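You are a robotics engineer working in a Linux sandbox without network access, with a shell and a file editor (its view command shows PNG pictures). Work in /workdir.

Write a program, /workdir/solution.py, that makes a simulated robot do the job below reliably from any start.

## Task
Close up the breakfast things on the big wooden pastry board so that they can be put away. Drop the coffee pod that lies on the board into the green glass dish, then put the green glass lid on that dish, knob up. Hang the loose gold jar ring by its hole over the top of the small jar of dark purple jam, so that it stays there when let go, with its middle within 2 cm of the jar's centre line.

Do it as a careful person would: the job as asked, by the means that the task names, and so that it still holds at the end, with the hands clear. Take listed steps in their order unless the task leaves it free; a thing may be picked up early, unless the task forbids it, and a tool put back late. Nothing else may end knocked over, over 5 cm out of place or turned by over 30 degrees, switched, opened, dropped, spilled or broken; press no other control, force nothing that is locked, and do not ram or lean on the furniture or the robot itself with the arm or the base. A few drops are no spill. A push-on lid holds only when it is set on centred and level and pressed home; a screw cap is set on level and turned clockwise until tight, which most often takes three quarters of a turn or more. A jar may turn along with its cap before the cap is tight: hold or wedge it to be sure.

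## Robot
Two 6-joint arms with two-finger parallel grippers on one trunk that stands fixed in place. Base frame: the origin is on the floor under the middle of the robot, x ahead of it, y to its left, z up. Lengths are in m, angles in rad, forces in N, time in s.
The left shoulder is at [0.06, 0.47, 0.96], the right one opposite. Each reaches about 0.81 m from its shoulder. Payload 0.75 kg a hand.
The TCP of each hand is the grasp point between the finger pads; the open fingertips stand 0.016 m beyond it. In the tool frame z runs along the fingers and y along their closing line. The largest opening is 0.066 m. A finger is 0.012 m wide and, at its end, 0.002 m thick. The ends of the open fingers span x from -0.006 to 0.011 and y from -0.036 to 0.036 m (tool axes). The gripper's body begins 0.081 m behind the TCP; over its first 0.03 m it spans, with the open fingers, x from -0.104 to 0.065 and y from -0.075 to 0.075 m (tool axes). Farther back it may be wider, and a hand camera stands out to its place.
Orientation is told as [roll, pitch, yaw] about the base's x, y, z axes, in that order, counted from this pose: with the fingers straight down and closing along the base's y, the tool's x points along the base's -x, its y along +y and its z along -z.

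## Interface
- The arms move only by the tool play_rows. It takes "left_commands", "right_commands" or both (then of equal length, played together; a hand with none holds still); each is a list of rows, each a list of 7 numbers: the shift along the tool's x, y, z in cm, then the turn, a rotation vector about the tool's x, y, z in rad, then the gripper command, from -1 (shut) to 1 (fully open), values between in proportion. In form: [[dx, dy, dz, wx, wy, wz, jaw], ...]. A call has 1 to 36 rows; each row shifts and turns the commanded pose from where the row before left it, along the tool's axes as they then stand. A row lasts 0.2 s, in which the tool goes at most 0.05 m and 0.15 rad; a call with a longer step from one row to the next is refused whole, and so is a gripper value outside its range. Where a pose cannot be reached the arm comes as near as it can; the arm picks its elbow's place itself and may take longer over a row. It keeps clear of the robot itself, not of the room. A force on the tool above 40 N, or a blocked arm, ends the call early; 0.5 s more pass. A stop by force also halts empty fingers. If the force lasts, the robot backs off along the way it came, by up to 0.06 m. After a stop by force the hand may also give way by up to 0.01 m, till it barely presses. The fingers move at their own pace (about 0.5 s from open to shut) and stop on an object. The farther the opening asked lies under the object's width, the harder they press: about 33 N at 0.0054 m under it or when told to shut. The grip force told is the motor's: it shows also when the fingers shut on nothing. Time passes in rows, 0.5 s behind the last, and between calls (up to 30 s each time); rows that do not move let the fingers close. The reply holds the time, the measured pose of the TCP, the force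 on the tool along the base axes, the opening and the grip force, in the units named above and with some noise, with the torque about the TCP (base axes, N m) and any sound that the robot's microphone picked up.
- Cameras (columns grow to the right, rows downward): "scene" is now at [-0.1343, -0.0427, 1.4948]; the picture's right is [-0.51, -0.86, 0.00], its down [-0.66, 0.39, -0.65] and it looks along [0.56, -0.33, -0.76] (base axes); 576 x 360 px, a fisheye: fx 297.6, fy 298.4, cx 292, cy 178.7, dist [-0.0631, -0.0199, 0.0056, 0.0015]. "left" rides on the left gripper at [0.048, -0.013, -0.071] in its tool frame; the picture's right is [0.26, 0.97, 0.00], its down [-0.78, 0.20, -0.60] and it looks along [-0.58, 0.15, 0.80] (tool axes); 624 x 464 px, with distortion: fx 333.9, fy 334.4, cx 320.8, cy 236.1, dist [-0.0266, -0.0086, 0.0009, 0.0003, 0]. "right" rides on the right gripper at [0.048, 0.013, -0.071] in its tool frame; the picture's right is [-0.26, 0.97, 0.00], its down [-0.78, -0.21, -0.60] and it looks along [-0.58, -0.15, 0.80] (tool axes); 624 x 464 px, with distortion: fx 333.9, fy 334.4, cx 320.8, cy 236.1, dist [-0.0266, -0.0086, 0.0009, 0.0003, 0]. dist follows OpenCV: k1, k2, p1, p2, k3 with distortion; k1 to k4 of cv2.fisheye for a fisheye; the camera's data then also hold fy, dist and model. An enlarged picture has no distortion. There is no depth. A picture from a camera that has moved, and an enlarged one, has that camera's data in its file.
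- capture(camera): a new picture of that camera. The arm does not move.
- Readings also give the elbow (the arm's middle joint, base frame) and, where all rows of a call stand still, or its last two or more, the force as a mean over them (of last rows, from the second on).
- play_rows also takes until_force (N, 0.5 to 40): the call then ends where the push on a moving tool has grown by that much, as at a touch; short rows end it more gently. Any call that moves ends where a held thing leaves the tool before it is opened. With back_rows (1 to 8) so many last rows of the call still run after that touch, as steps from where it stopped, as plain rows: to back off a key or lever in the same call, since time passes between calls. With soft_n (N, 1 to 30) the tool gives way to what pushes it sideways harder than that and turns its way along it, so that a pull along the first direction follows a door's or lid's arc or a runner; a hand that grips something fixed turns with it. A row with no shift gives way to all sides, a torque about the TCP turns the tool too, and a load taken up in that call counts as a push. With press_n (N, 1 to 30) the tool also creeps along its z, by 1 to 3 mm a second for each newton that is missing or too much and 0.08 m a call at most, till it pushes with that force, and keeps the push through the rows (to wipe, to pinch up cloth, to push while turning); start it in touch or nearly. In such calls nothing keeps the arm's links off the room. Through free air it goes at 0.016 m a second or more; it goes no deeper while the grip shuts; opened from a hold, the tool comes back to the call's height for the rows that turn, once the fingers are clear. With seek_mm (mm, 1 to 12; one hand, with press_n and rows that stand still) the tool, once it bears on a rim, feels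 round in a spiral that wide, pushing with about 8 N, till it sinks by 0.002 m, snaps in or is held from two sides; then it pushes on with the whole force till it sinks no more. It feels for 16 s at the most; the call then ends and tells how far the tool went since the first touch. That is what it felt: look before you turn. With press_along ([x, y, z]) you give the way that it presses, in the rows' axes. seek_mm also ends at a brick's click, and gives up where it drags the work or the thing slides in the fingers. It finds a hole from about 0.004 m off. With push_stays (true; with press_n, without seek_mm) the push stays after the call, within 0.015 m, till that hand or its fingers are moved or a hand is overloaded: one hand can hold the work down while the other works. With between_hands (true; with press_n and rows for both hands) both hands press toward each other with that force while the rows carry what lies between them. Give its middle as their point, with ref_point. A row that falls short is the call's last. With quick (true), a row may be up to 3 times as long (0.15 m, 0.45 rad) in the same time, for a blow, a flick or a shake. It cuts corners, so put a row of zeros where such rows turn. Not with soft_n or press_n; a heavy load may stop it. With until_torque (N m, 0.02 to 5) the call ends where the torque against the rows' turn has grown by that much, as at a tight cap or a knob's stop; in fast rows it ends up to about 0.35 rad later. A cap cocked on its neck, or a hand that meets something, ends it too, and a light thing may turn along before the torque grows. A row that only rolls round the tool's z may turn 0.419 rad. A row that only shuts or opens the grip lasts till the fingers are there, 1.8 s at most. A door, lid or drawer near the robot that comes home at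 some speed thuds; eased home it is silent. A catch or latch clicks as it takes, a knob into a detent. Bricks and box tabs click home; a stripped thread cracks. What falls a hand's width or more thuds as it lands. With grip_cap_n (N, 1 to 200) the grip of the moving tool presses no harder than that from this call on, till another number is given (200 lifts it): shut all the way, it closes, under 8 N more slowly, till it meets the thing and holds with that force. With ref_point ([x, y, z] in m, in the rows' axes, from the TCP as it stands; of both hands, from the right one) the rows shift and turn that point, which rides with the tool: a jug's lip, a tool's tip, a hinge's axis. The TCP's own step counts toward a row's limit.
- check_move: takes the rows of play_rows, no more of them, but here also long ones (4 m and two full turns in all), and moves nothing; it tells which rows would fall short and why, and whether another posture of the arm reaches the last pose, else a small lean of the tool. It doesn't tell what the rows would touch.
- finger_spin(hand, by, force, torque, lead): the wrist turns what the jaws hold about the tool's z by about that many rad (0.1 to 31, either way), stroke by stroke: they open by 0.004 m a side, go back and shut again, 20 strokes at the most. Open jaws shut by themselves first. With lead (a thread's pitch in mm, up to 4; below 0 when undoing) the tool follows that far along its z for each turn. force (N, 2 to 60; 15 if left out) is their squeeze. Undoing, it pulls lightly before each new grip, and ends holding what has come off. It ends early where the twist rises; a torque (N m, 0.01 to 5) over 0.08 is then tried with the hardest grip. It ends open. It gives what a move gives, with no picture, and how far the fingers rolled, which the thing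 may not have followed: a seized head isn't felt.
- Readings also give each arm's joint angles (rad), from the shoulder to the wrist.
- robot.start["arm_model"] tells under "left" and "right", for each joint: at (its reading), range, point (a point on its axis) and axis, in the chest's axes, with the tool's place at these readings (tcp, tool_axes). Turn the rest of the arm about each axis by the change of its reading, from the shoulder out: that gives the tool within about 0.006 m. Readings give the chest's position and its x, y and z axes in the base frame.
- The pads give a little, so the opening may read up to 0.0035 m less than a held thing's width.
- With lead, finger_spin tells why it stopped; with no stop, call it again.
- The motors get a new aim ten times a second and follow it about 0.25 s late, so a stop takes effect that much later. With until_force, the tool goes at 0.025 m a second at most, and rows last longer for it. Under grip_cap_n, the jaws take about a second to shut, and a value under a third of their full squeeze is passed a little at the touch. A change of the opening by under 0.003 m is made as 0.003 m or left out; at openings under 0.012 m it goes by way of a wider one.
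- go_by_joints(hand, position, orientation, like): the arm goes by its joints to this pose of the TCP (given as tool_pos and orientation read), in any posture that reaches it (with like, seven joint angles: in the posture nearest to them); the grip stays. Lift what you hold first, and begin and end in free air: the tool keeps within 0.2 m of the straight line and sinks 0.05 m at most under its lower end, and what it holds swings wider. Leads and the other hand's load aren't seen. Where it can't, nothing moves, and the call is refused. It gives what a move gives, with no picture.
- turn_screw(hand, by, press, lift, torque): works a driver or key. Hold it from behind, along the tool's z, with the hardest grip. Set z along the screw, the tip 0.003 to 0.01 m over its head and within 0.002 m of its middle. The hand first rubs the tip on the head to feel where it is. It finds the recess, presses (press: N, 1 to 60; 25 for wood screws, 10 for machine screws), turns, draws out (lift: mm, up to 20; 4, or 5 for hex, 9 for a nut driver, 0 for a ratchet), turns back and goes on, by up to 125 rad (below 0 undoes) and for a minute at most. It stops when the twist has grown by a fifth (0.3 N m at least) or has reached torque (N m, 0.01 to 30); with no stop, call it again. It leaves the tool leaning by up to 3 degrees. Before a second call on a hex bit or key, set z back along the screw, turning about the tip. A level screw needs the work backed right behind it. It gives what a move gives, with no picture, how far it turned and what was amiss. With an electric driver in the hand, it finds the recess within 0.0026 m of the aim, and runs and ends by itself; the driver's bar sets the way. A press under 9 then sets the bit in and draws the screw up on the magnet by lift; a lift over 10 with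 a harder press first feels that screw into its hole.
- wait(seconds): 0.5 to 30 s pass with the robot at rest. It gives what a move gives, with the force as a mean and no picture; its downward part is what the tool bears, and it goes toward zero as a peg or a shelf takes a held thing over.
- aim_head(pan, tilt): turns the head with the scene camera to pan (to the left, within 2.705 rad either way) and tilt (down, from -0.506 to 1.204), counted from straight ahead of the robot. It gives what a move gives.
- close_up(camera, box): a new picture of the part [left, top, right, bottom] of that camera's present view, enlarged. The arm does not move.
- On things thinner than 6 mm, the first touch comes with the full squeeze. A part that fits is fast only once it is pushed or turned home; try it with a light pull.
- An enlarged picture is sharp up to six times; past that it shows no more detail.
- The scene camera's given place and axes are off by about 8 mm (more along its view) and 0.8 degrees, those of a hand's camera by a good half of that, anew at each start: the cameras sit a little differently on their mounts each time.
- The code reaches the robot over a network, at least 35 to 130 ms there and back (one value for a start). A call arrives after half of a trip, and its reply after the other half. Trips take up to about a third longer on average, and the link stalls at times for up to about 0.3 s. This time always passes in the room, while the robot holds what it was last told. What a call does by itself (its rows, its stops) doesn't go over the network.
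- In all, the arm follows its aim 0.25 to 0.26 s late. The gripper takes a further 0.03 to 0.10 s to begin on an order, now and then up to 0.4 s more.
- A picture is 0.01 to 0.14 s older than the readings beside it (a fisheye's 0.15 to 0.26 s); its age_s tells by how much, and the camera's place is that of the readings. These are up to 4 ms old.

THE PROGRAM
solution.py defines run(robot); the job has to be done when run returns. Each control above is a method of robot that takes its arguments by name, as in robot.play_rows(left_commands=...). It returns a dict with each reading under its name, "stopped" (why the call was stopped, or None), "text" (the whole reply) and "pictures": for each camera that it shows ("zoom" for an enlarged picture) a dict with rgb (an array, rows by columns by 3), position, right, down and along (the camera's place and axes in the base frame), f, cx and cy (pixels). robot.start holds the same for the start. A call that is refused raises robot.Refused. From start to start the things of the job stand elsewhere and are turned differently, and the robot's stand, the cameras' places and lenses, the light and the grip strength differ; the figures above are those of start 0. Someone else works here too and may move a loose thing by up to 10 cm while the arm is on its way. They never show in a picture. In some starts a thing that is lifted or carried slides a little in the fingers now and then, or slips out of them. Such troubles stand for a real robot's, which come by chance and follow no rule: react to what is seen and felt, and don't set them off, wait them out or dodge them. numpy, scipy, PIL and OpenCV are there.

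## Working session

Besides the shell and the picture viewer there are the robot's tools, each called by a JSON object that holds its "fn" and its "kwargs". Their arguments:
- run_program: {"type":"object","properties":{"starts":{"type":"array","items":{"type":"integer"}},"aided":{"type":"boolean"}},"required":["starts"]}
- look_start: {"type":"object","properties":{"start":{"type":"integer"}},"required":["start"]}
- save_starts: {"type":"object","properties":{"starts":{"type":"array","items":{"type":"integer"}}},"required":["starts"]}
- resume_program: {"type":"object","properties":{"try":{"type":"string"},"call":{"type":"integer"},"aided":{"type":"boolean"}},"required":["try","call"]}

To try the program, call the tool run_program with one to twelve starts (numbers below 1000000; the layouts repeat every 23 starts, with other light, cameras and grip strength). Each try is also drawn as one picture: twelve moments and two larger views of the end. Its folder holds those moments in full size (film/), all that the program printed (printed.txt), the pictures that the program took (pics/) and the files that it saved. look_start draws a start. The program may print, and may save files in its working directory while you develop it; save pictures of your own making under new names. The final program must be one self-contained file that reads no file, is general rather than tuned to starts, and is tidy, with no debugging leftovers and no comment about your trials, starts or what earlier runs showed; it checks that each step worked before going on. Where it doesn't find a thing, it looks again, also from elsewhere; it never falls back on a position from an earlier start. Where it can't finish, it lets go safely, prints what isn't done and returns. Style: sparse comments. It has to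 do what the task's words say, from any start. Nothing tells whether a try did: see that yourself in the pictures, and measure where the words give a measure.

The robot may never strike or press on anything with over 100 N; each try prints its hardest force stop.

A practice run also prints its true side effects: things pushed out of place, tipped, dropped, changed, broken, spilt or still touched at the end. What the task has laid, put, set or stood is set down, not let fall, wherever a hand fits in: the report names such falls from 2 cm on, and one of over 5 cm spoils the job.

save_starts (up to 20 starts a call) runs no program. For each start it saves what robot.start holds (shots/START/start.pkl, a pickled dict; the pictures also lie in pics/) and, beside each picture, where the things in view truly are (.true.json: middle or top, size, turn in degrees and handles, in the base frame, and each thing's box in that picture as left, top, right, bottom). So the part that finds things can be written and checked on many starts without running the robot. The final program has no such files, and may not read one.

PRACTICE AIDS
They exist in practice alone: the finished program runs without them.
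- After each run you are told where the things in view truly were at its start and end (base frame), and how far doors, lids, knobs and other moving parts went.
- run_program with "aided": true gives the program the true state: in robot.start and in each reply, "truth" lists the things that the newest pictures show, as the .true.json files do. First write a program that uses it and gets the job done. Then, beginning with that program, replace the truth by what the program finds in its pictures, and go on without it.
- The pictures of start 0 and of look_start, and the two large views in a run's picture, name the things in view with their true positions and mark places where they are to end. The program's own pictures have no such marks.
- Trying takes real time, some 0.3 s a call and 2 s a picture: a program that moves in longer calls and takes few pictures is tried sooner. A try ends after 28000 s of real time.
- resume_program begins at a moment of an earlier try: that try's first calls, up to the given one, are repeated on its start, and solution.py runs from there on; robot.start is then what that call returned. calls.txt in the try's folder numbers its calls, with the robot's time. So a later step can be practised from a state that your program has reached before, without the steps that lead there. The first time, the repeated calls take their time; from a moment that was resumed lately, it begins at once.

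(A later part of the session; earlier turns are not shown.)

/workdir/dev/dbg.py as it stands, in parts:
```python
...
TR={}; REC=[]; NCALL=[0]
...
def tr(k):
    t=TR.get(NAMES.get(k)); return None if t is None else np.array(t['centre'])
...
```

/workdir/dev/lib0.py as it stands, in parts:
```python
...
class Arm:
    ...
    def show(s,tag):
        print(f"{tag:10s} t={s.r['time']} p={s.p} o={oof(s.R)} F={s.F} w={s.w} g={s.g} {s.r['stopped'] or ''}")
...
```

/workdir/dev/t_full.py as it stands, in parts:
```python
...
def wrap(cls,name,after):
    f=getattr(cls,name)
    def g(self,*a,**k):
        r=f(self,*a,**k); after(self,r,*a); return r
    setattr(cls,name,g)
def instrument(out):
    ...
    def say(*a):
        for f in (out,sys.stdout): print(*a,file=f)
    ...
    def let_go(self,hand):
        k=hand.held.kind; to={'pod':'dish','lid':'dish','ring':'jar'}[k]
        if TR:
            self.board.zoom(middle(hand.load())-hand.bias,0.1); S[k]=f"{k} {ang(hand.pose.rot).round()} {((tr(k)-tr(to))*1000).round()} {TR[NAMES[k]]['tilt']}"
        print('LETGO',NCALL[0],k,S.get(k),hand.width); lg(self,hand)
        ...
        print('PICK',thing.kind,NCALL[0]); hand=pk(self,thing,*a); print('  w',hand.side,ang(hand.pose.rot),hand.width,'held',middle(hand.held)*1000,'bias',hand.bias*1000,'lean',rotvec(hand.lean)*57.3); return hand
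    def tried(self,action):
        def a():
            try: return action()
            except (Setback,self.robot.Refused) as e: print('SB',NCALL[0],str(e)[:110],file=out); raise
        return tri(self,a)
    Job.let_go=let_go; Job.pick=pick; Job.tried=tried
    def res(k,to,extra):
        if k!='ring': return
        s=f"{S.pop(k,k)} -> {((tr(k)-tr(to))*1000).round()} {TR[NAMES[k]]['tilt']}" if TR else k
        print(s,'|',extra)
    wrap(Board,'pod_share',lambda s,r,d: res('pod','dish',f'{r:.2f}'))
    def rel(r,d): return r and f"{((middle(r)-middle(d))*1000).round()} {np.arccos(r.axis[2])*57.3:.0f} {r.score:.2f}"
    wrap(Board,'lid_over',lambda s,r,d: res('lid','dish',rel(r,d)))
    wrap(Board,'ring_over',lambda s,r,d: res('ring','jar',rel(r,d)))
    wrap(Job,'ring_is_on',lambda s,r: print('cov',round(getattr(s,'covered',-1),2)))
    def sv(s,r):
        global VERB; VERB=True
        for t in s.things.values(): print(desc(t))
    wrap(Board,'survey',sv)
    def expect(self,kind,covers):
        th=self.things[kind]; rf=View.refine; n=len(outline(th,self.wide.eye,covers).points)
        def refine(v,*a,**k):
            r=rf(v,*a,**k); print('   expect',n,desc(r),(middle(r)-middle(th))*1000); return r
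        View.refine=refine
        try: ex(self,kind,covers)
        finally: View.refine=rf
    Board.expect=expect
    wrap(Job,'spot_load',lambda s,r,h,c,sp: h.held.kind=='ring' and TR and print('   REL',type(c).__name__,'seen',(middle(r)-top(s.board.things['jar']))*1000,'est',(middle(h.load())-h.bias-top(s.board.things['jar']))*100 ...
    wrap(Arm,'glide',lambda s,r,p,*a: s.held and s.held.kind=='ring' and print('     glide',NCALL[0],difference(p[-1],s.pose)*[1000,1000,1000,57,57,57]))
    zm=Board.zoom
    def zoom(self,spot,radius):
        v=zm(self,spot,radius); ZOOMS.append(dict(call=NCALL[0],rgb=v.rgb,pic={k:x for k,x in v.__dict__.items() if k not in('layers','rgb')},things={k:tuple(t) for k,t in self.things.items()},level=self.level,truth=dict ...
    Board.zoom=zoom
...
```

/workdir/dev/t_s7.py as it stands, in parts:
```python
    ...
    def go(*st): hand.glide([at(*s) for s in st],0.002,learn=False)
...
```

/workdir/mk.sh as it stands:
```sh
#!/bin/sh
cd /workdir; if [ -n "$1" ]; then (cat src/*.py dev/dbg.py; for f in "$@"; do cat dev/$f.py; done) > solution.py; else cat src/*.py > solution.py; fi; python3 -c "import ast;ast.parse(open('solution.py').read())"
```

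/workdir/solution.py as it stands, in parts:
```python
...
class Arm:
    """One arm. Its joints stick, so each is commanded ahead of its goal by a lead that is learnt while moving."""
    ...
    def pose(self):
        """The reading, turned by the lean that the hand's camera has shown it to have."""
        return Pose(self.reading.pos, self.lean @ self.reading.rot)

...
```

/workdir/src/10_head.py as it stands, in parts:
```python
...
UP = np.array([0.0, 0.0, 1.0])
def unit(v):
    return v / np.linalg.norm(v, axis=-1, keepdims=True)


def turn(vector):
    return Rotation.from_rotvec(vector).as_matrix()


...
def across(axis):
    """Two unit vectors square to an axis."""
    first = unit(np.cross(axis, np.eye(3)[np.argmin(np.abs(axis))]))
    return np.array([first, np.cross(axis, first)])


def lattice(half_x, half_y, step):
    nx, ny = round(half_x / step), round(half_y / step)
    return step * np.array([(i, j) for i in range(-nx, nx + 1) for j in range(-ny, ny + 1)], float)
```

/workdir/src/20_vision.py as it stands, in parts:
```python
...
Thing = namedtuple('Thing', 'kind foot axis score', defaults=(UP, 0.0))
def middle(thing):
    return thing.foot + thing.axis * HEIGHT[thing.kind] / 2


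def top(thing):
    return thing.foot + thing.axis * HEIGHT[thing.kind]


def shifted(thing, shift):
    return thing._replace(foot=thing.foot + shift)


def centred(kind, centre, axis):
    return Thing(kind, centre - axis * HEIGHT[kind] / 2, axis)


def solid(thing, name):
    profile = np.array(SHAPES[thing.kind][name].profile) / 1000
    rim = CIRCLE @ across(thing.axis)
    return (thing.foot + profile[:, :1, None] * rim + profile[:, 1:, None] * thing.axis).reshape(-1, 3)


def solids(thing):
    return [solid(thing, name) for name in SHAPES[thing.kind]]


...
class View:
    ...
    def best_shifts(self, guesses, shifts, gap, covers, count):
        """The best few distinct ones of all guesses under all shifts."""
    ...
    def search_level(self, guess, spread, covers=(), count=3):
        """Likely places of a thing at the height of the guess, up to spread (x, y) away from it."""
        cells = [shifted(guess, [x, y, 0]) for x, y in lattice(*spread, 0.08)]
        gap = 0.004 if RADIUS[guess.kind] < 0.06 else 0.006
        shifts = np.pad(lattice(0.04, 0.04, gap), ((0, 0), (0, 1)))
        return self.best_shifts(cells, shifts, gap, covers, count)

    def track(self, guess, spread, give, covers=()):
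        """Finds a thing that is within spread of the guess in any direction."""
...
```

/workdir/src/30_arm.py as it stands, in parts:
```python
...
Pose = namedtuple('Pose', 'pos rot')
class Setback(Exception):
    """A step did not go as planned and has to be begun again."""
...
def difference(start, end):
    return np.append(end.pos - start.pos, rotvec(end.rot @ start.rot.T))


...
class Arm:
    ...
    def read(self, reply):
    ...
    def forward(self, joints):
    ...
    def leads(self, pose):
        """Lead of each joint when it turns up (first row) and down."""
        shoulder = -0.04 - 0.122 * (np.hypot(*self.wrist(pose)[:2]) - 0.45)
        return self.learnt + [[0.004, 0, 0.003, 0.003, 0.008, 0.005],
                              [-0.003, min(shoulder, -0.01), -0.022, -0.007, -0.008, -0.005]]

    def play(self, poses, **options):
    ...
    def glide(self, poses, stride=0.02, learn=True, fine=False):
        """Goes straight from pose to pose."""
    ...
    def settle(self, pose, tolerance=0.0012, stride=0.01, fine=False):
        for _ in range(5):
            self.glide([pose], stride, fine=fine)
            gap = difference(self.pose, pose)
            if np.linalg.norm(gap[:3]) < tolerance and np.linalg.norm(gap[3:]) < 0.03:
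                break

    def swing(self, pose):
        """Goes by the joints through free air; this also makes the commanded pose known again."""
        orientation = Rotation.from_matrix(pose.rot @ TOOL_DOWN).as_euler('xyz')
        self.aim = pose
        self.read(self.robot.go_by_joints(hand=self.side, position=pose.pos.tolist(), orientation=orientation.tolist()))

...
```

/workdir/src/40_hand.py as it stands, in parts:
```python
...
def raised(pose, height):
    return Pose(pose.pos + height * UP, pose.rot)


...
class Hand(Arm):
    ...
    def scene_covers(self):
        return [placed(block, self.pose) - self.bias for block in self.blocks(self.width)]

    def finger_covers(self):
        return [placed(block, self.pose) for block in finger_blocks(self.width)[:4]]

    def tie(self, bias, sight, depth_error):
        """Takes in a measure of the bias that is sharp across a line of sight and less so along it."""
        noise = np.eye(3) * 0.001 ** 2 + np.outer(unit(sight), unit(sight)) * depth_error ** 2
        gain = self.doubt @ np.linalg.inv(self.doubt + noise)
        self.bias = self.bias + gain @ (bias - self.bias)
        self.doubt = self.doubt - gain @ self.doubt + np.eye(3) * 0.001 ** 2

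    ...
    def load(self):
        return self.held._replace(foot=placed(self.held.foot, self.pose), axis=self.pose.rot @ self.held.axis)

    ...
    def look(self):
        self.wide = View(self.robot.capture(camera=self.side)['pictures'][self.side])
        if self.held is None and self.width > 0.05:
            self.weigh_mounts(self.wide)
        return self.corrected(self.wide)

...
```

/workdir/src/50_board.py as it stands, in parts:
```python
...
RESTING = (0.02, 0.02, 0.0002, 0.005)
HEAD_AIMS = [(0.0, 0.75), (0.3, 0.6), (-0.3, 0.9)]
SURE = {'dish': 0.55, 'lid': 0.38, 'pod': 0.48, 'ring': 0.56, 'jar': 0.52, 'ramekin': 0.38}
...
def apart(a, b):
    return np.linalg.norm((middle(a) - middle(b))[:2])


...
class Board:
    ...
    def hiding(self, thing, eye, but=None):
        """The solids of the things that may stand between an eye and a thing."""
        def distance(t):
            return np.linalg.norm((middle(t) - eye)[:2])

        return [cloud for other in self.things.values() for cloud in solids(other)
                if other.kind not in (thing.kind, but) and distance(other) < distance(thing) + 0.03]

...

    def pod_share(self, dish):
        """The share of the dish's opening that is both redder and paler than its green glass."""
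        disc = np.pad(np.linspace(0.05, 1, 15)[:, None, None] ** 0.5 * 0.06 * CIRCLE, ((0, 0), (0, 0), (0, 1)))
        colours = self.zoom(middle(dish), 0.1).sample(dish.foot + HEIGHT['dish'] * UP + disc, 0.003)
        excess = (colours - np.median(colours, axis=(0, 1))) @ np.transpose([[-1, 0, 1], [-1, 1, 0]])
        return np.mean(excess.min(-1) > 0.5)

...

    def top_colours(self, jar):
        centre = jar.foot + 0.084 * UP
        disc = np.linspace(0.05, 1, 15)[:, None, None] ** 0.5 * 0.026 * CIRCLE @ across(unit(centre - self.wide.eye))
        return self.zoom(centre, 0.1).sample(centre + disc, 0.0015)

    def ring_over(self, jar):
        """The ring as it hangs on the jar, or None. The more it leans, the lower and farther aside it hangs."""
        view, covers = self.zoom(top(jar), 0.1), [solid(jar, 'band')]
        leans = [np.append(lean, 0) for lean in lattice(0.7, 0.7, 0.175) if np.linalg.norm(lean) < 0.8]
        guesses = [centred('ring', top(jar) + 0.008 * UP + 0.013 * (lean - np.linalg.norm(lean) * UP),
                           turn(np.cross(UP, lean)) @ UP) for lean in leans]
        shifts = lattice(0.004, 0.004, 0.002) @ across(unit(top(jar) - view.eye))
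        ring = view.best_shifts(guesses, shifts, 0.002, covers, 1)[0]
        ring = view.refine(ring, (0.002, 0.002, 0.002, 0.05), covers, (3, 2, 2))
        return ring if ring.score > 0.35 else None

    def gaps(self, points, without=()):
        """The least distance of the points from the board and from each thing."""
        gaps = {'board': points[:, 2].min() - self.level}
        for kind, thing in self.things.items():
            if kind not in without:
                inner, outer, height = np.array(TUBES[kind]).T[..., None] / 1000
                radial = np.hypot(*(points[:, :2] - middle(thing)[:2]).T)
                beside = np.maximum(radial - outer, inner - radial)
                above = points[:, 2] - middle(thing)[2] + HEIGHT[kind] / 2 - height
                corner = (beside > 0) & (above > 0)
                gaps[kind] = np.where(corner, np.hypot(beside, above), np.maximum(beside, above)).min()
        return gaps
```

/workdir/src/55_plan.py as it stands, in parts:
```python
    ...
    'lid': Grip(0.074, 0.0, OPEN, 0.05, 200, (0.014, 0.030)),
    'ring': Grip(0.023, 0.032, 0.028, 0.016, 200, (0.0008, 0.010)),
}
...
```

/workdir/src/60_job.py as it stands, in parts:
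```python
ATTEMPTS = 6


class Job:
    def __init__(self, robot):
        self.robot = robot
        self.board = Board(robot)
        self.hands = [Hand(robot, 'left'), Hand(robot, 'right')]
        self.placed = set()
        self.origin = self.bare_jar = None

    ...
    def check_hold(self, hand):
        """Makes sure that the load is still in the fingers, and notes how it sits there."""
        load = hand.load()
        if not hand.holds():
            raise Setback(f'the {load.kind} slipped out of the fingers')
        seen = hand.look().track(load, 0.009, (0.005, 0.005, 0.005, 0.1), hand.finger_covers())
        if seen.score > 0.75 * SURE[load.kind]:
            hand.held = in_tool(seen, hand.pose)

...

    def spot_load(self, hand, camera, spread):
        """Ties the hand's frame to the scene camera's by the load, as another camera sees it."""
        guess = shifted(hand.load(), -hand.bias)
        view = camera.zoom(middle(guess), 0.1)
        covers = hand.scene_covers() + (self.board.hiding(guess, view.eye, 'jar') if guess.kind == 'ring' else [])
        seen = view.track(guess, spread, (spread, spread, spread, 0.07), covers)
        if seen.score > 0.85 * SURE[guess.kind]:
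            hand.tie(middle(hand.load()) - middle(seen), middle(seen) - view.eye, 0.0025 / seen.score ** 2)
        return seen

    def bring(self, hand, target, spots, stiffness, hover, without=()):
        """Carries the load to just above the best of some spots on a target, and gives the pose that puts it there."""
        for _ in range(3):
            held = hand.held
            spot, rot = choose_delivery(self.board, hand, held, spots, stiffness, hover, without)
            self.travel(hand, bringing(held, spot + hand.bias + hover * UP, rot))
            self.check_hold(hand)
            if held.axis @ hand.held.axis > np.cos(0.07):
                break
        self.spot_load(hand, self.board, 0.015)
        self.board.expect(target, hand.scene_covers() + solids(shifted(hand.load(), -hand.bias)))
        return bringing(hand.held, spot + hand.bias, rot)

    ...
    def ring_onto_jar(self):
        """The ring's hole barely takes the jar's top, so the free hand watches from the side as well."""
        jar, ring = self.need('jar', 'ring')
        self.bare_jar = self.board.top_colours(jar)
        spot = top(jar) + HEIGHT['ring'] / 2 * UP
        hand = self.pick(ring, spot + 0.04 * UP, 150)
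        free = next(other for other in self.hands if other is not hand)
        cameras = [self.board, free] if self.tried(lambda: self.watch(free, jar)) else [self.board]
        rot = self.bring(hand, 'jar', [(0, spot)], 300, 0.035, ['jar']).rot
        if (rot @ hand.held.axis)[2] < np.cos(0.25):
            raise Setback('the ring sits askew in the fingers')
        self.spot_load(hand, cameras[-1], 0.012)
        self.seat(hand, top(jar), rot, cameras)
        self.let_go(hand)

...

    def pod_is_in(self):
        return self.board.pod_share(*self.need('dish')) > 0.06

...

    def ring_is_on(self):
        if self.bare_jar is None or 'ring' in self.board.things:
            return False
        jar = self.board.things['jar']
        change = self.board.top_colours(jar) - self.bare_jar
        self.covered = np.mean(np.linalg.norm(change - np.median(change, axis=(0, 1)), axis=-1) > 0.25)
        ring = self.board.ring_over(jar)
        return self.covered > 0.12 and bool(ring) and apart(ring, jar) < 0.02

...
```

View /workdir/pics/a.png

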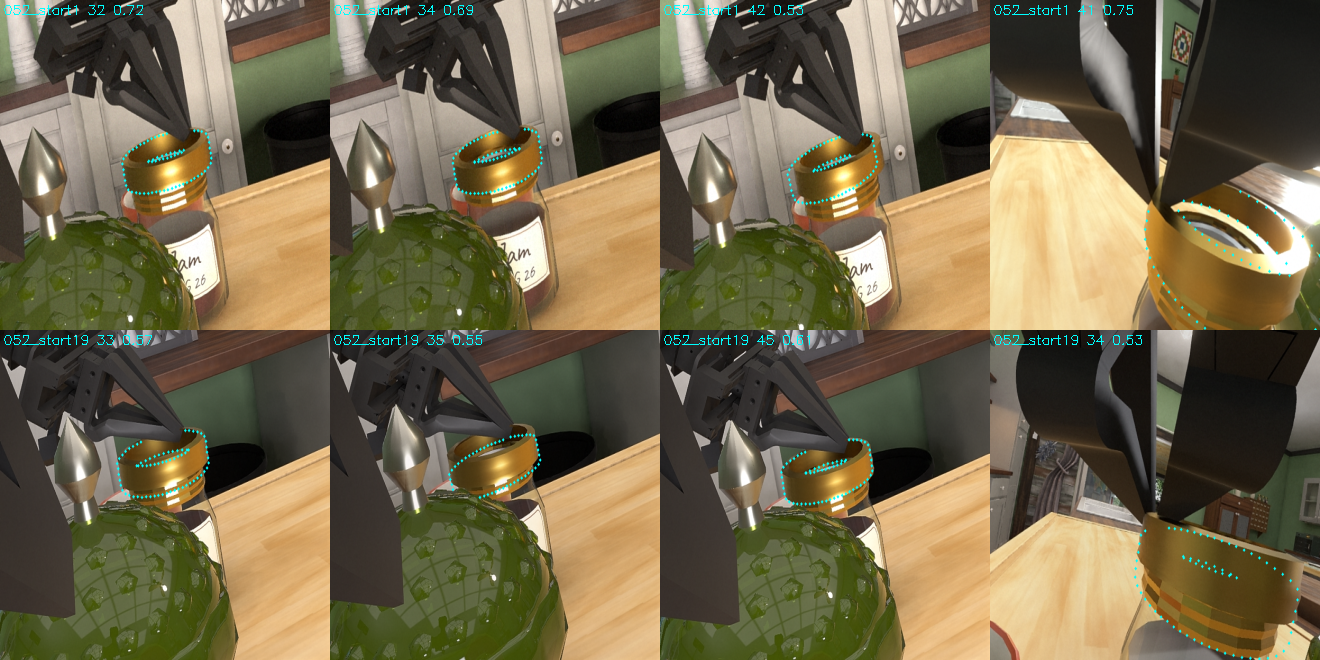

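```bash
cd /workdir; cp -r src /tmp/src_bak2; python3 - <<'E'
import re
def sub(f,a,b):
    s=open(f).read(); assert s.count(a)==1,(f,a,s.count(a)); open(f,'w').write(s.replace(a,b))
def between(f,a,b,new):
    s=open(f).read(); i=s.index(a); j=s.index(b,i); open(f,'w').write(s[:i]+new+s[j:])
A,H,B,P,J=['src/%s.py'%n for n in('30_arm','40_hand','50_board','55_plan','60_job')]
sub(A,'''    def swing(self, pose):''','''    def relax(self):
        """Takes the push off every joint, so that the hand stays put when it lets go."""
        slip = difference(self.forward(self.joints)[0], self.reading)
        aim = self.forward(self.joints + self.leads(self.pose).mean(0))[0]
        self.play([Pose(aim.pos + slip[:3], turn(slip[3:]) @ aim.rot)])

    def swing(self, pose):''')
sub(P,"0.028, 0.016, 200","0.028, 0.028, 200")
sub(B,'''    def pod_share(self, dish):''','''    def follow(self, kind, covers):
        """Notes where a thing has been nudged to."""
        thing = self.things[kind]
        view = self.zoom(middle(thing), 0.1)
        covers = covers + self.hiding(thing, view.eye, 'ring')
        seen = view.refine(view.search_level(thing, (0, 0), covers, 1)[0], RESTING, covers)
        if seen.score > 0.8 * SURE[kind]:
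            self.things[kind] = seen._replace(axis=UP)
        return self.things[kind]

    def lookalikes(self, thing, bias=0):
        """The solids against which a thing's outline does not show."""
        return [solid(self.things['jar'], 'band') + bias] if thing.kind == 'ring' else []

    def pod_share(self, dish):''')
between(B,"    def top_colours(","    def gaps(",'''    def ring_over(self, jar):
        """The ring on the jar, or None: down on its shoulder, or on its top, the lower and farther aside the more it leans."""
        view, covers = self.zoom(top(jar), 0.1), [solid(jar, 'band')]
        leans = [np.append(lean, 0) for lean in lattice(0.7, 0.7, 0.175) if np.linalg.norm(lean) < 0.8]
        hanging = [centred('ring', top(jar) + 0.006 * UP + 0.013 * (lean - np.linalg.norm(lean) * UP),
                           turn(np.cross(UP, lean)) @ UP) for lean in leans]
        shifts = lattice(0.004, 0.004, 0.002) @ across(unit(top(jar) - view.eye))
        fits = [view.refine(view.best_shifts(guesses, shifts, 0.002, covers, 1)[0], (0.002, 0.002, 0.002, 0.05),
                            covers, (3, 2, 2)) for guesses in (hanging, [Thing('ring', jar.foot + SHOULDER * UP)])]
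        self.fits = fits
        ring = max(fits, key=lambda fit: fit.score)
        return ring if ring.score > 0.45 else None

''')
sub(B,"HEAD_AIMS =","SHOULDER = 0.062\nHEAD_AIMS =")
sub(J,"ATTEMPTS = 6\n","""ATTEMPTS = 6
STIR = np.array([(0.004 * np.cos(2.75 * i), 0.004 * np.sin(2.75 * i), 0.0015 - 0.0003 * i) for i in range(26)])
""")
sub(J,"self.origin = self.bare_jar = None","self.origin = None")
sub(J,"seen = hand.look().track(load, 0.009, (0.005, 0.005, 0.005, 0.1), hand.finger_covers())",
"""covers = hand.finger_covers() + self.board.lookalikes(load, hand.bias)
        seen = hand.look().track(load, 0.009, (0.005, 0.005, 0.005, 0.1), covers)""")
between(J,"    def spot_load(","    def bring(",'''    def spot_load(self, hand, cameras, spread):
        """Ties the hand's frame to the scene camera's by the load, and gives the load as the cameras see it."""
        hand.doubt, axis = hand.doubt + np.eye(3) * (spread / 2) ** 2, 0.1 * hand.load().axis
        for camera in cameras:
            guess = shifted(hand.load(), -hand.bias)
            view = camera.zoom(middle(guess), 0.1)
            distance = np.linalg.norm(middle(guess) - view.eye)
            covers = [c for c in hand.scene_covers() if np.linalg.norm(c - view.eye, axis=1).min() < distance]
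            if guess.kind == 'ring':
                covers += self.board.hiding(guess, view.eye, 'jar') + self.board.lookalikes(guess)
            seen = view.track(guess, spread, (spread, spread, spread, 0.07), covers)
            if seen.score > 0.85 * SURE[guess.kind]:
                hand.tie(middle(hand.load()) - middle(seen), middle(seen) - view.eye, 0.0025 / seen.score ** 2)
                axis = axis + seen.axis
        return centred(hand.held.kind, middle(hand.load()) - hand.bias, unit(axis))

''')
sub(J,"self.spot_load(hand, self.board, 0.015)","self.spot_load(hand, [self.board], 0.015)")
sub(J,"        self.bare_jar = self.board.top_colours(jar)\n","")
between(J,"        self.spot_load(hand, cameras[-1], 0.012)","    def pod_is_in",'''        self.spot_load(hand, cameras[-1:], 0.012)
        for _ in range(4):
            rot = turn(np.cross(rot @ hand.held.axis, UP)) @ rot
            if self.seat(hand, top(jar), rot, cameras):
                return self.let_go(hand)
            hand.glide([raised(hand.pose, 0.03)], 0.003, learn=False)
            self.check_hold(hand)
            jar = self.board.follow('jar', hand.scene_covers() + solids(shifted(hand.load(), -hand.bias)))
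        raise Setback('the ring does not go over the jar')

    def seat(self, hand, spot, rot, cameras):
        """Lowers the ring while stirring it to and fro, and tells whether it has sunk over the jar's top all round."""
        def at(shift):
            return Pose(spot + hand.bias + shift - rot @ hand.held.foot, rot)

        hand.settle(at(0.009 * UP), 0.002)
        self.spot_load(hand, cameras, 0.005)
        hand.settle(at(0.005 * UP), 0.0015)
        hand.settle(at(0.002 * UP), 0.001, fine=True)
        hand.glide([at(shift) for shift in [*STIR, -0.007 * UP, -0.009 * UP]], 0.0015, learn=False, fine=True)
        hand.relax()
        ring = self.spot_load(hand, cameras, 0.005)
        return (ring.foot - spot)[2] + 0.031 * np.linalg.norm(ring.axis[:2]) < -0.0015

''')
between(J,"    def ring_is_on(","    def tried(",'''    def ring_is_on(self):
        jar = self.board.follow('jar', [])
        ring = self.board.ring_over(jar)
        return bool(ring) and apart(ring, jar) < 0.02

''')
T='dev/t_full.py'
s=open(T).read()
s='\n'.join(l for l in s.split('\n') if "'ring_is_on'" not in l and "wrap(Job,'spot_load'" not in l)
s=s.replace("""wrap(Board,'ring_over',lambda s,r,d: res('ring','jar',rel(r,d)))""","""wrap(Board,'ring_over',lambda s,r,d: say('END',TR and f"{((tr('ring')-tr('jar'))*1000).round()} {TR['jar ring']['tilt']}",'|',' / '.join(rel(f,d) for f in s.fits)))
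    def sl(s,r,h,c,sp):
        if h.held.kind=='ring' and TR and sp<0.006:
            e=(r.foot-top(s.board.things['jar']))*1000; t=(tr('ring')-tr('jar'))*1000-[2,1,54]
            print('%d,%d,%d|%d e %.0f,%.0f,%.1f|%.0f'%(*t.round(),TR['jar ring']['tilt'],*e,np.arccos(r.axis[2])*57.3),end='  ',file=out)
    wrap(Job,'spot_load',sl); wrap(Job,'seat',lambda s,r,h,*a: print(r,'w%.1f'%(h.width*1000),file=out))""")
open(T,'w').write(s)
E
./mk.sh t_full
```

```text
(no output)
```

{"fn": "run_program", "kwargs": {"starts": [1,3,4,6,12,19], "aided": true}}

```text
start 1: the program ran to its end; ended at 178 s after 155 calls; force stops 0; side effects: none; picture: runs/053_start1/film.png
truly, at the start (base frame, m): coffee pod middle [0.421, 0.135, 0.956], turned 0.0 degrees; candy dish middle [0.441, -0.085, 0.967], turned 0.0 degrees; candy dish lid middle [0.441, -0.235, 0.983], turned 0.0 degrees; jar ring middle [0.423, 0.04, 0.942], turned 0.0 degrees; preserve jar middle [0.516, 0.03, 0.98], turned 0.0 degrees; ramekin middle [0.511, 0.145, 0.957], turned 0.0 degrees
truly, at the end (base frame, m): candy dish middle [0.441, -0.085, 0.967], turned 0.0 degrees; candy dish lid middle [0.441, -0.084, 1.049], turned 40.0 degrees; jar ring middle [0.517, 0.028, 1.004], turned -21.0 degrees; preserve jar middle [0.515, 0.029, 0.98], turned -3.0 degrees; ramekin middle [0.511, 0.145, 0.957], turned 0.0 degrees
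truly, parts that move: island top drawer slides from 0 (shut) to 410 (open) mm: 0 at the start, 0 to 0 on the way, 0 at the end
-2,-5,7|0 e -1,-2,6.2|1  2,-2,-5|1 e 3,-2,-4.6|0  True w5.9
END [ 2. -1. 24.] 0 | [-7.  4. 38.] 46 0.43 / [-0. -1. 24.] 1 0.80
Done.

start 3: the program ran to its end; ended at 261 s after 228 calls; force stops 0; side effects: preserve broken; spilled 171 ml or g; something was spilt; picture: runs/053_start3/film.png
truly, at the start (base frame, m): coffee pod middle [0.441, 0.235, 0.956], turned 0.0 degrees; candy dish middle [0.461, 0.015, 0.967], turned 0.0 degrees; candy dish lid middle [0.461, -0.135, 0.983], turned 0.0 degrees; jar ring middle [0.443, 0.14, 0.942], turned 0.0 degrees; preserve jar middle [0.536, 0.13, 0.98], turned 0.0 degrees; ramekin middle [0.531, 0.245, 0.957], turned 0.0 degrees
truly, at the end (base frame, m): candy dish middle [0.461, 0.015, 0.967], turned 0.0 degrees; candy dish lid middle [0.458, 0.013, 1.049], turned 23.0 degrees; jar ring middle [0.548, 0.173, 0.942], turned 179.0 degrees; ramekin middle [0.531, 0.245, 0.957], turned 0.0 degrees
truly, parts that move: island top drawer slides from 0 (shut) to 410 (open) mm: 0 at the start, 0 to 0 on the way, 0 at the end
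-2,-2,9|2 e -1,-1,7.8|2  0,0,-6|1 e 1,2,-6.4|1  True w1.6
END [-66057.  -5436.  60897.] 0 | [-8.  6. 43.] 45 0.15 / [ 0. -2. 24.] 1 0.15
SB 167 the jar was not found
END [-66057.  -5436.  60897.] 0 | [-8.  6. 43.] 45 0.16 / [ 0. -2. 24.] 1 0.16
SB 182 the jar was not found
END [-66057.  -5436.  60897.] 0 | [-8.  7. 43.] 45 0.16 / [ 0. -2. 24.] 1 0.14
SB 196 the jar was not found
END [-66057.  -5436.  60897.] 0 | [-8.  6. 43.] 45 0.16 / [ 0. -2. 24.] 1 0.15
SB 211 the jar was not found
END [-66057.  -5436.  60897.] 0 | [-8.  6. 43.] 45 0.16 / [ 0. -2. 24.] 1 0.16
SB 226 the jar was not found
END [-66057.  -5436.  60897.] 0 | [-8.  6. 43.] 45 0.16 / [ 0. -0. 25.] 1 0.16
Not done: ring onto jar

start 4: the program ran to its end; ended at 174 s after 157 calls; force stops 0; side effects: none; picture: runs/053_start4/film.png
truly, at the start (base frame, m): coffee pod middle [0.459, 0.135, 0.956], turned 0.0 degrees; candy dish middle [0.479, -0.085, 0.967], turned 0.0 degrees; candy dish lid middle [0.479, -0.235, 0.983], turned 0.0 degrees; jar ring middle [0.461, 0.04, 0.942], turned 0.0 degrees; preserve jar middle [0.554, 0.03, 0.98], turned 0.0 degrees; ramekin middle [0.549, 0.145, 0.957], turned 0.0 degrees
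truly, at the end (base frame, m): candy dish middle [0.479, -0.085, 0.967], turned 0.0 degrees; candy dish lid middle [0.481, -0.085, 1.049], turned 38.0 degrees; jar ring middle [0.559, 0.03, 1.004], turned -33.0 degrees; preserve jar middle [0.557, 0.031, 0.98], turned -1.0 degrees
truly, parts that move: island top drawer slides from 0 (shut) to 410 (open) mm: 0 at the start, 0 to 0 on the way, 0 at the end
-2,-9,13|1 e -1,-7,11.2|1  0,-2,-6|1 e 3,2,-7.1|2  True w1.6
END [ 2. -1. 24.] 0 | [-6.  5. 39.] 45 0.40 / [ 0.  1. 25.] 1 0.80
Done.

start 6: the program ran to its end; ended at 227 s after 186 calls; force stops 0; side effects: none; picture: runs/053_start6/film.png
truly, at the start (base frame, m): coffee pod middle [0.389, 0.235, 0.956], turned 0.0 degrees; candy dish middle [0.409, 0.015, 0.967], turned 0.0 degrees; candy dish lid middle [0.409, -0.135, 0.983], turned 0.0 degrees; jar ring middle [0.391, 0.14, 0.942], turned 0.0 degrees; preserve jar middle [0.484, 0.13, 0.98], turned 0.0 degrees; ramekin middle [0.479, 0.245, 0.957], turned 0.0 degrees
truly, at the end (base frame, m): candy dish middle [0.409, 0.015, 0.967], turned 0.0 degrees; candy dish lid middle [0.407, 0.017, 1.049], turned 38.0 degrees; jar ring middle [0.485, 0.131, 1.004], turned -42.0 degrees; preserve jar middle [0.483, 0.132, 0.98], turned -7.0 degrees; ramekin middle [0.479, 0.245, 0.957], turned 0.0 degrees
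truly, parts that move: island top drawer slides from 0 (shut) to 410 (open) mm: 0 at the start, 0 to 0 on the way, 0 at the end
1,-2,8|0 e 1,-1,8.8|0  1,-1,-3|7 e -1,3,-3.3|5  False w3.9
1,-3,5|1 e 1,-1,6.0|1  1,-3,-4|1 e 2,-2,-2.4|1  True w1.6
END [ 2. -1. 24.] 0 | [-7.  5. 38.] 46 0.40 / [ 0.  1. 24.] 1 0.84
Done.

start 12: the program ran to its end; ended at 233 s after 217 calls; force stops 2, the hardest at 40 N; side effects: none; picture: runs/053_start12/film.png
truly, at the start (base frame, m): coffee pod middle [0.555, 0.226, 0.956], turned 0.0 degrees; candy dish middle [0.575, 0.006, 0.967], turned 0.0 degrees; candy dish lid middle [0.575, -0.144, 0.983], turned 0.0 degrees; jar ring middle [0.557, 0.131, 0.942], turned 0.0 degrees; preserve jar middle [0.65, 0.121, 0.98], turned 0.0 degrees
truly, at the end (base frame, m): coffee pod middle [0.568, 0.024, 0.963], turned -25.0 degrees; candy dish middle [0.575, 0.006, 0.967], turned 0.0 degrees; candy dish lid middle [0.578, 0.003, 1.049], turned -5.0 degrees; jar ring middle [0.653, 0.119, 1.004], turned 37.0 degrees; preserve jar middle [0.651, 0.119, 0.98], turned 2.0 degrees
truly, parts that move: island top drawer slides from 0 (shut) to 410 (open) mm: 0 at the start, 0 to 0 on the way, 0 at the end
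SB 96 the right arm was stopped: stopped in row 2 (right hand): the force on the tool passed its limit at 40 N (the 
SB 97 the right arm was stopped: stopped in row 3 (right hand): the force on the tool passed its limit at 40 N (the 
-2,-3,10|0 e -1,-3,9.0|0  0,-1,-4|1 e 2,-3,-3.3|3  True w1.7
END [ 2.  0. 24.] 0 | [-6.  4. 38.] 46 0.35 / [-0. -0. 24.] 2 0.83
Done.

start 19: the program ran to its end; ended at 191 s after 171 calls; force stops 0; side effects: none; picture: runs/053_start19/film.png
truly, at the start (base frame, m): coffee pod middle [0.555, 0.159, 0.956], turned 0.0 degrees; candy dish middle [0.575, -0.061, 0.967], turned 0.0 degrees; candy dish lid middle [0.575, -0.211, 0.983], turned 0.0 degrees; jar ring middle [0.557, 0.064, 0.942], turned 0.0 degrees; preserve jar middle [0.65, 0.054, 0.98], turned 0.0 degrees
truly, at the end (base frame, m): candy dish middle [0.575, -0.061, 0.967], turned 0.0 degrees; candy dish lid middle [0.571, -0.06, 1.049], turned 13.0 degrees; jar ring middle [0.652, 0.051, 1.004], turned -17.0 degrees; preserve jar middle [0.65, 0.052, 0.98], turned 2.0 degrees
truly, parts that move: island top drawer slides from 0 (shut) to 410 (open) mm: 0 at the start, 0 to 0 on the way, 0 at the end
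2,-5,9|1 e 3,-3,9.3|1  -1,-1,-6|1 e 0,-1,-6.0|0  True w1.6
END [ 2. -1. 24.] 0 | [-6.  4. 38.] 45 0.36 / [ 0. -0. 24.] 1 0.82
Done.
```

View /workdir/runs/053_start3/film.png

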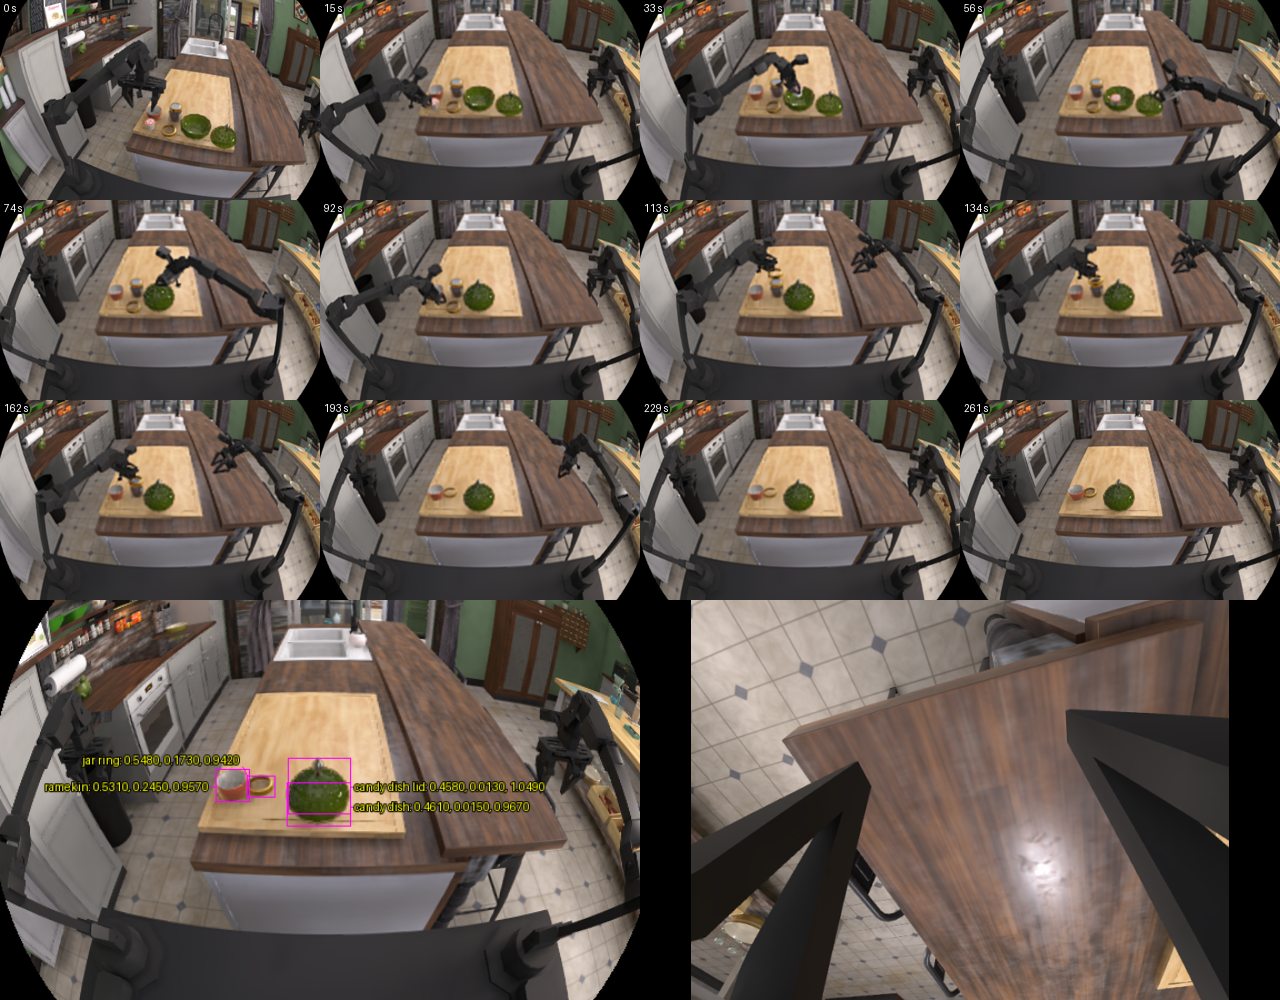

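```bash
cd /workdir; sed -n '/PICK ring/,$p' runs/053_start3/log.txt | cut -c1-170 | head -42; sed -n '138,156p' runs/053_start3/calls.txt | cut -c1-200; ls runs/053_start3/pics | tail -75 | head -22 | tr '\n' ' '; ls runs/053_start3/film
```

```text
PICK ring 95
   expect 91 ring mid=[440.5 141.9 935.2] ax=[0. 0.] sc=0.78 err=[-2.5  1.9 -6.8] ttilt=0 [0.  0.1 0. ]
    19 hand  ring mid=[444.6 141.4 944.9] ax=[-0.5 -0.5] sc=0.76 err=[1.6 1.4 2.9] ttilt=0 d [-1.4  0.6  2. ]
    20 hand  ring mid=[444.2 141.3 944.4] ax=[-0.1 -0. ] sc=0.81 err=[1.2 1.3 2.4] ttilt=0 d [ 0.3  0.4 -0.9]
    21 hand  ring mid=[444.6 141.3 944. ] ax=[0. 0.] sc=0.81 err=[1.6 1.3 2. ] ttilt=0 d [ 0.5  0.  -0.4]
     glide 107 [ 0.6  0.9  1.3 -0.1  0.   0.3]
    22 hand  ring mid=[452.6 138.7 967.3] ax=[-5.6  6.7] sc=0.86 err=[1.6 0.7 1.3] ttilt=9 d [ 8.1 -8.2  2. ]
  w left [ 37.6 -41.3] 0.0016 held [  0.8 -30.8  18.2] bias [ 3.9 -0.5  9. ] lean [ 1.4 -0.8 -0. ]
    23 scene jar mid=[534.6 132.6 972.6] ax=[-1.2  0.2] sc=0.80 err=[-1.4  2.6 -7.4] ttilt=0 d [-0.3  1.8 -0.6]
    24 scene jar mid=[535.3 131.2 973.1] ax=[-0.1 -0. ] sc=0.80 err=[-0.7  1.2 -6.9] ttilt=0 d [ 0.5  0.4 -0.1]
     glide 115 [ 0.9  0.5 -2.4  0.1  0.1  0.2]
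     glide 116 [-0.1  0.9  3.2 -0.1 -0.   0.4]
     glide 117 [-1.7 -0.9  1.2 -0.4  0.  -0.3]
    25 hand  ring mid=[ 536.7  129.6 1073.2] ax=[-1.1  0.7] sc=0.86 err=[-2.3 -0.4  0.2] ttilt=2 d [-0.5  0.1  0.6]
    26 scene ring mid=[ 536.6  130.1 1065.3] ax=[-1.5 -0. ] sc=0.71 err=[-2.4  0.1 -7.7] ttilt=2 d [ 3.7 -0.   1.1]
   expect 95 jar mid=[534.9 130.8 973.2] ax=[0.5 0.2] sc=0.73 err=[-1.1  0.8 -6.8] ttilt=0 [-0.  0.  0.]
    27 scene ring mid=[ 537.1  134.  1065.1] ax=[-1.2 -1.4] sc=0.81 err=[-1.9  4.  -7.9] ttilt=2 d [ 1.   3.9 -0.5]
     glide 122 [-0.9 -0.8  6.8 -0.5 -0.5  0.1]
     glide 123 [-1.3  0.4 -0.8  0.3 -0.3 -0.2]
    28 scene ring mid=[ 533.4  129.2 1035.3] ax=[-0.9 -1. ] sc=0.61 err=[-2.6  0.2 -7.7] ttilt=2 d [-0.6 -2.4  0.1]
    29 scene ring mid=[ 533.9  131.6 1034.6] ax=[-0.4 -2.8] sc=0.78 err=[-2.1  2.6 -8.4] ttilt=2 d [ 0.2  2.2 -0.5]
     glide 126 [ 1.2 -1.1  1.8 -0.4 -0.3 -0.2]
     glide 127 [ 0.5 -1.1  1.  -0.1 -0.3 -0.2]
     glide 128 [ 0.6 -0.4  1.6 -0.1 -0.2  0. ]
     glide 129 [ 1.   0.2  1.7 -0.1 -0.3  0.1]
     glide 130 [ 0.2  0.4  1.4 -0.  -0.1  0.1]
     glide 131 [-0.4 -0.5  2.5 -0.  -0.   0. ]
     glide 132 [ 0.3  0.2  2.1 -0.1  0.1  0.2]
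     glide 133 [-0.6 -0.7 -1.1 -0.   0.1 -0. ]
     glide 134 [-0.2 -0.5  1.4 -0.1  0.   0. ]
     glide 135 [ 0.7  0.1 -0.7  0.2 -0.   0. ]
     glide 140 [ 2.3  1.3  1.6  0.   0.1 -0.1]
    30 scene ring mid=[ 537.4  132.2 1019. ] ax=[ 2.  -1.3] sc=0.58 err=[-1.6  0.2 -9. ] ttilt=1 d [ 0.  -0.3 -0.9]
    31 scene ring mid=[ 536.9  133.5 1021. ] ax=[ 0.1 -0.8] sc=0.73 err=[-2.1  1.5 -7. ] ttilt=1 d [-0.1  1.3  1.6]
LETGO 144 ring ring [ 28. -28.] [ 2.  1. 48.] 1 0.0016
END [-66057.  -5436.  60897.] 0 | [-8.  6. 43.] 45 0.15 / [ 0. -2. 24.] 1 0.15
Setback: the jar was not found
END [-66057.  -5436.  60897.] 0 | [-8.  6. 43.] 45 0.16 / [ 0. -2. 24.] 1 0.16
Setback: the jar was not found
END [-66057.  -5436.  60897.] 0 | [-8.  7. 43.] 45 0.16 / [ 0. -2. 24.] 1 0.14
Setback: the jar was not found
END [-66057.  -5436.  60897.] 0 | [-8.  6. 43.] 45 0.16 / [ 0. -2. 24.] 1 0.15
138 150.1 s play_rows
139 157.9 s play_rows
140 161.5 s play_rows
141 162.3 s play_rows
142 162.4 s close_up
143 162.6 s close_up
144 162.8 s close_up
145 163.8 s play_rows
146 166.4 s play_rows
147 170.5 s play_rows
148 171.3 s go_by_joints
149 172.4 s play_rows
150 174.8 s play_rows
151 179.2 s play_rows
152 180.1 s go_by_joints
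153 180.9 s play_rows
154 181.0 s close_up
155 181.2 s close_up
156 181.4 s close_up
201_zoom.png 202_zoom.json 202_zoom.png 204_left.json 204_left.png 208_right.json 208_right.png 210_zoom.json 210_zoom.png 211_zoom.json 211_zoom.png 212_zoom.json 212_zoom.png 213_zoom.json 213_zoom.png 214_zoom.json 214_zoom.png 215_zoom.json 215_zoom.png 216_zoom.json 216_zoom.png 217_zoom.json 00_0s.png
01_15s.png
02_33s.png
03_56s.png
04_74s.png
05_92s.png
06_113s.png
07_134s.png
08_162s.png
09_193s.png
10_229s.png
11_261s.png
```

```bash
cd /workdir; cat > dev/peek.py <<'E'
def run(robot):
    s=robot.start; print({k:s[k] for k in('left_tool_pos','left_orientation','left_gripper_width','left_force','stopped')}, s['text'][-250:] if 'sound' in s['text'] or 'hear' in s['text'] else '')
    robot.capture(camera='left'); robot.capture(camera='right')
    r=robot.close_up(camera='scene',box=[190,110,310,230])
    for t in r.get('truth') or []:
        if 'jar' in t['name']: print(t['name'],t['centre'],t['tilt'])
E
cp dev/peek.py solution.py
```

```text
(no output)
```

{"fn": "resume_program", "kwargs": {"try": "053_start3", "call": 145, "aided": true}}

```text
start 3: the program ran to its end; ended at 164 s after 3 calls; force stops 0; side effects: preserve is still touched; jar band is still touched; picture: runs/054_start3/film.png
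truly, at the start (base frame, m): coffee pod middle [0.441, 0.235, 0.956], turned 0.0 degrees; candy dish middle [0.461, 0.015, 0.967], turned 0.0 degrees; candy dish lid middle [0.461, -0.135, 0.983], turned 0.0 degrees; jar ring middle [0.443, 0.14, 0.942], turned 0.0 degrees; preserve jar middle [0.536, 0.13, 0.98], turned 0.0 degrees; ramekin middle [0.531, 0.245, 0.957], turned 0.0 degrees
truly, at the end (base frame, m): candy dish middle [0.461, 0.015, 0.967], turned 0.0 degrees; candy dish lid middle [0.458, 0.013, 1.049], turned 23.0 degrees; jar ring middle [0.536, 0.125, 1.028], turned 36.0 degrees; preserve jar middle [0.534, 0.124, 0.98], turned 2.0 degrees; ramekin middle [0.531, 0.245, 0.957], turned 0.0 degrees; pastry board middle [0.781, 0.052, 0.922], turned -2.0 degrees
{'left_tool_pos': [0.5481, 0.1656, 1.0447], 'left_orientation': [-0.016, -0.482, -0.489], 'left_gripper_width': 0.0274, 'left_force': [-5.5, 4.6, -4.0], 'stopped': None} 
jar ring [0.536, 0.125, 1.028] 1
preserve jar [0.534, 0.124, 0.98] 0
```

```bash
cd /workdir; ls runs/054_start3/pics; python3 - <<'E'
import cv2,glob,numpy as np
fs=sorted(glob.glob('/workdir/runs/054_start3/pics/*.png'))
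ims=[]
for f in fs[-3:]:
    im=cv2.imread(f)
    if 'zoom' not in f: im=im[::-1,::-1]
    ims.append(cv2.resize(im,(int(im.shape[1]*420/im.shape[0]),420)))
cv2.imwrite('/workdir/pics/a.png',np.hstack(ims))
E
```

```text
170_left.json
170_left.png
171_right.json
171_right.png
172_zoom.json
172_zoom.png
```

View /workdir/pics/a.png

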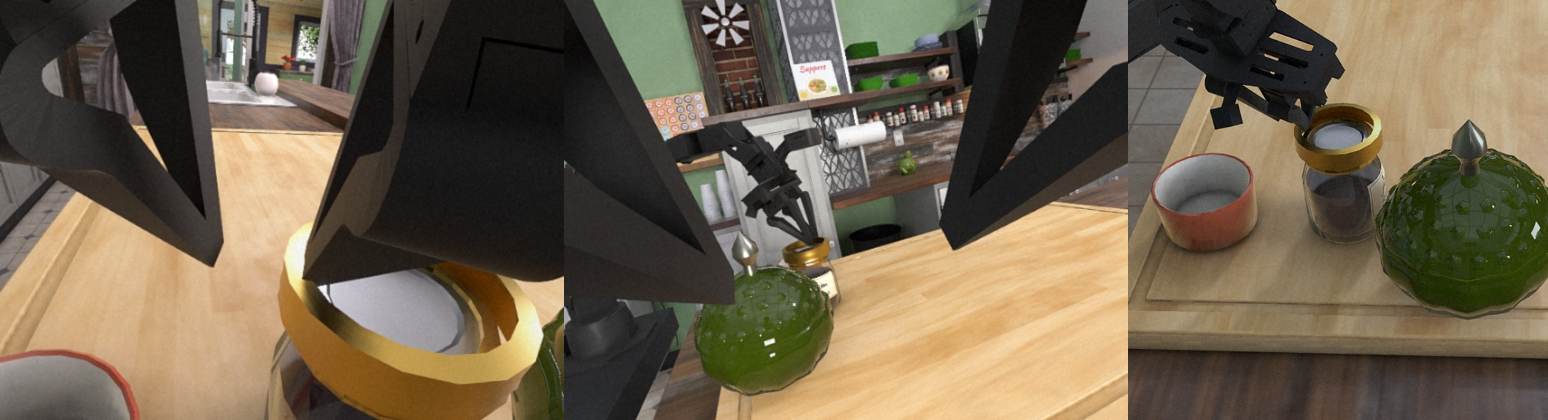

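{"fn": "resume_program", "kwargs": {"try": "053_start3", "call": 146, "aided": true}}

```text
start 3: the program ran to its end; ended at 167 s after 3 calls; force stops 0; side effects: preserve was pushed out of place; preserve is still touched; jar band is still touched; picture: runs/055_start3/film.png
truly, at the start (base frame, m): coffee pod middle [0.441, 0.235, 0.956], turned 0.0 degrees; candy dish middle [0.461, 0.015, 0.967], turned 0.0 degrees; candy dish lid middle [0.461, -0.135, 0.983], turned 0.0 degrees; jar ring middle [0.443, 0.14, 0.942], turned 0.0 degrees; preserve jar middle [0.536, 0.13, 0.98], turned 0.0 degrees; ramekin middle [0.531, 0.245, 0.957], turned 0.0 degrees
truly, at the end (base frame, m): candy dish middle [0.461, 0.015, 0.967], turned 0.0 degrees; candy dish lid middle [0.458, 0.013, 1.049], turned 23.0 degrees; jar ring middle [0.528, 0.129, 1.06], turned 36.0 degrees; preserve jar middle [0.527, 0.131, 1.012], turned 3.0 degrees; ramekin middle [0.531, 0.245, 0.957], turned 0.0 degrees; pastry board middle [0.781, 0.052, 0.922], turned -2.0 degrees
{'left_tool_pos': [0.5398, 0.1699, 1.0782], 'left_orientation': [-0.016, -0.456, -0.49], 'left_gripper_width': 0.0276, 'left_force': [1.3, -1.8, -13.4], 'stopped': None} 
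jar ring [0.528, 0.129, 1.06] 3
preserve jar [0.527, 0.131, 1.012] 3
```

```bash
cd /workdir; cat > dev/t_jam.py <<'E'
def run(robot):
    r0=robot.start
    import pickle
    class R:
        start=dict(pickle.load(open('/workdir/shots/3/start.pkl','rb')),**{k:v for k,v in r0.items() if k.startswith('left_') or k=='stopped'})
        def __getattr__(s,n): return getattr(robot,n)
    if 'arm_model' in r0: R.start=r0
    h=Arm(R(),'left'); h.opening=0.028
    def Z(n):
        r=robot.close_up(camera='scene',box=[190,110,310,230]); T={t['name']:t for t in r['truth']}
        print(n,(h.pose.pos*1000).round(),[(np.array(T[k]['centre'])*1000).round().tolist()+[T[k]['tilt']] for k in('preserve jar','jar ring') if k in T])
    slip = difference(h.forward(h.joints)[0], h.reading); a=h.forward(h.joints + h.leads(h.pose).mean(0))[0]; h.aim=Pose(a.pos + slip[:3], turn(slip[3:]) @ a.rot)
    p=h.pose; Z('0')
    for k in range(5):
        h.glide([Pose(p.pos+(0.003*k+0.001*i)*UP,turn(s*0.12*p.rot[:,1])@p.rot) for i,s in enumerate((1,-1,0),1)],0.004,learn=False); Z(k)
E
cat src/*.py dev/t_jam.py > solution.py
```

```text
(no output)
```

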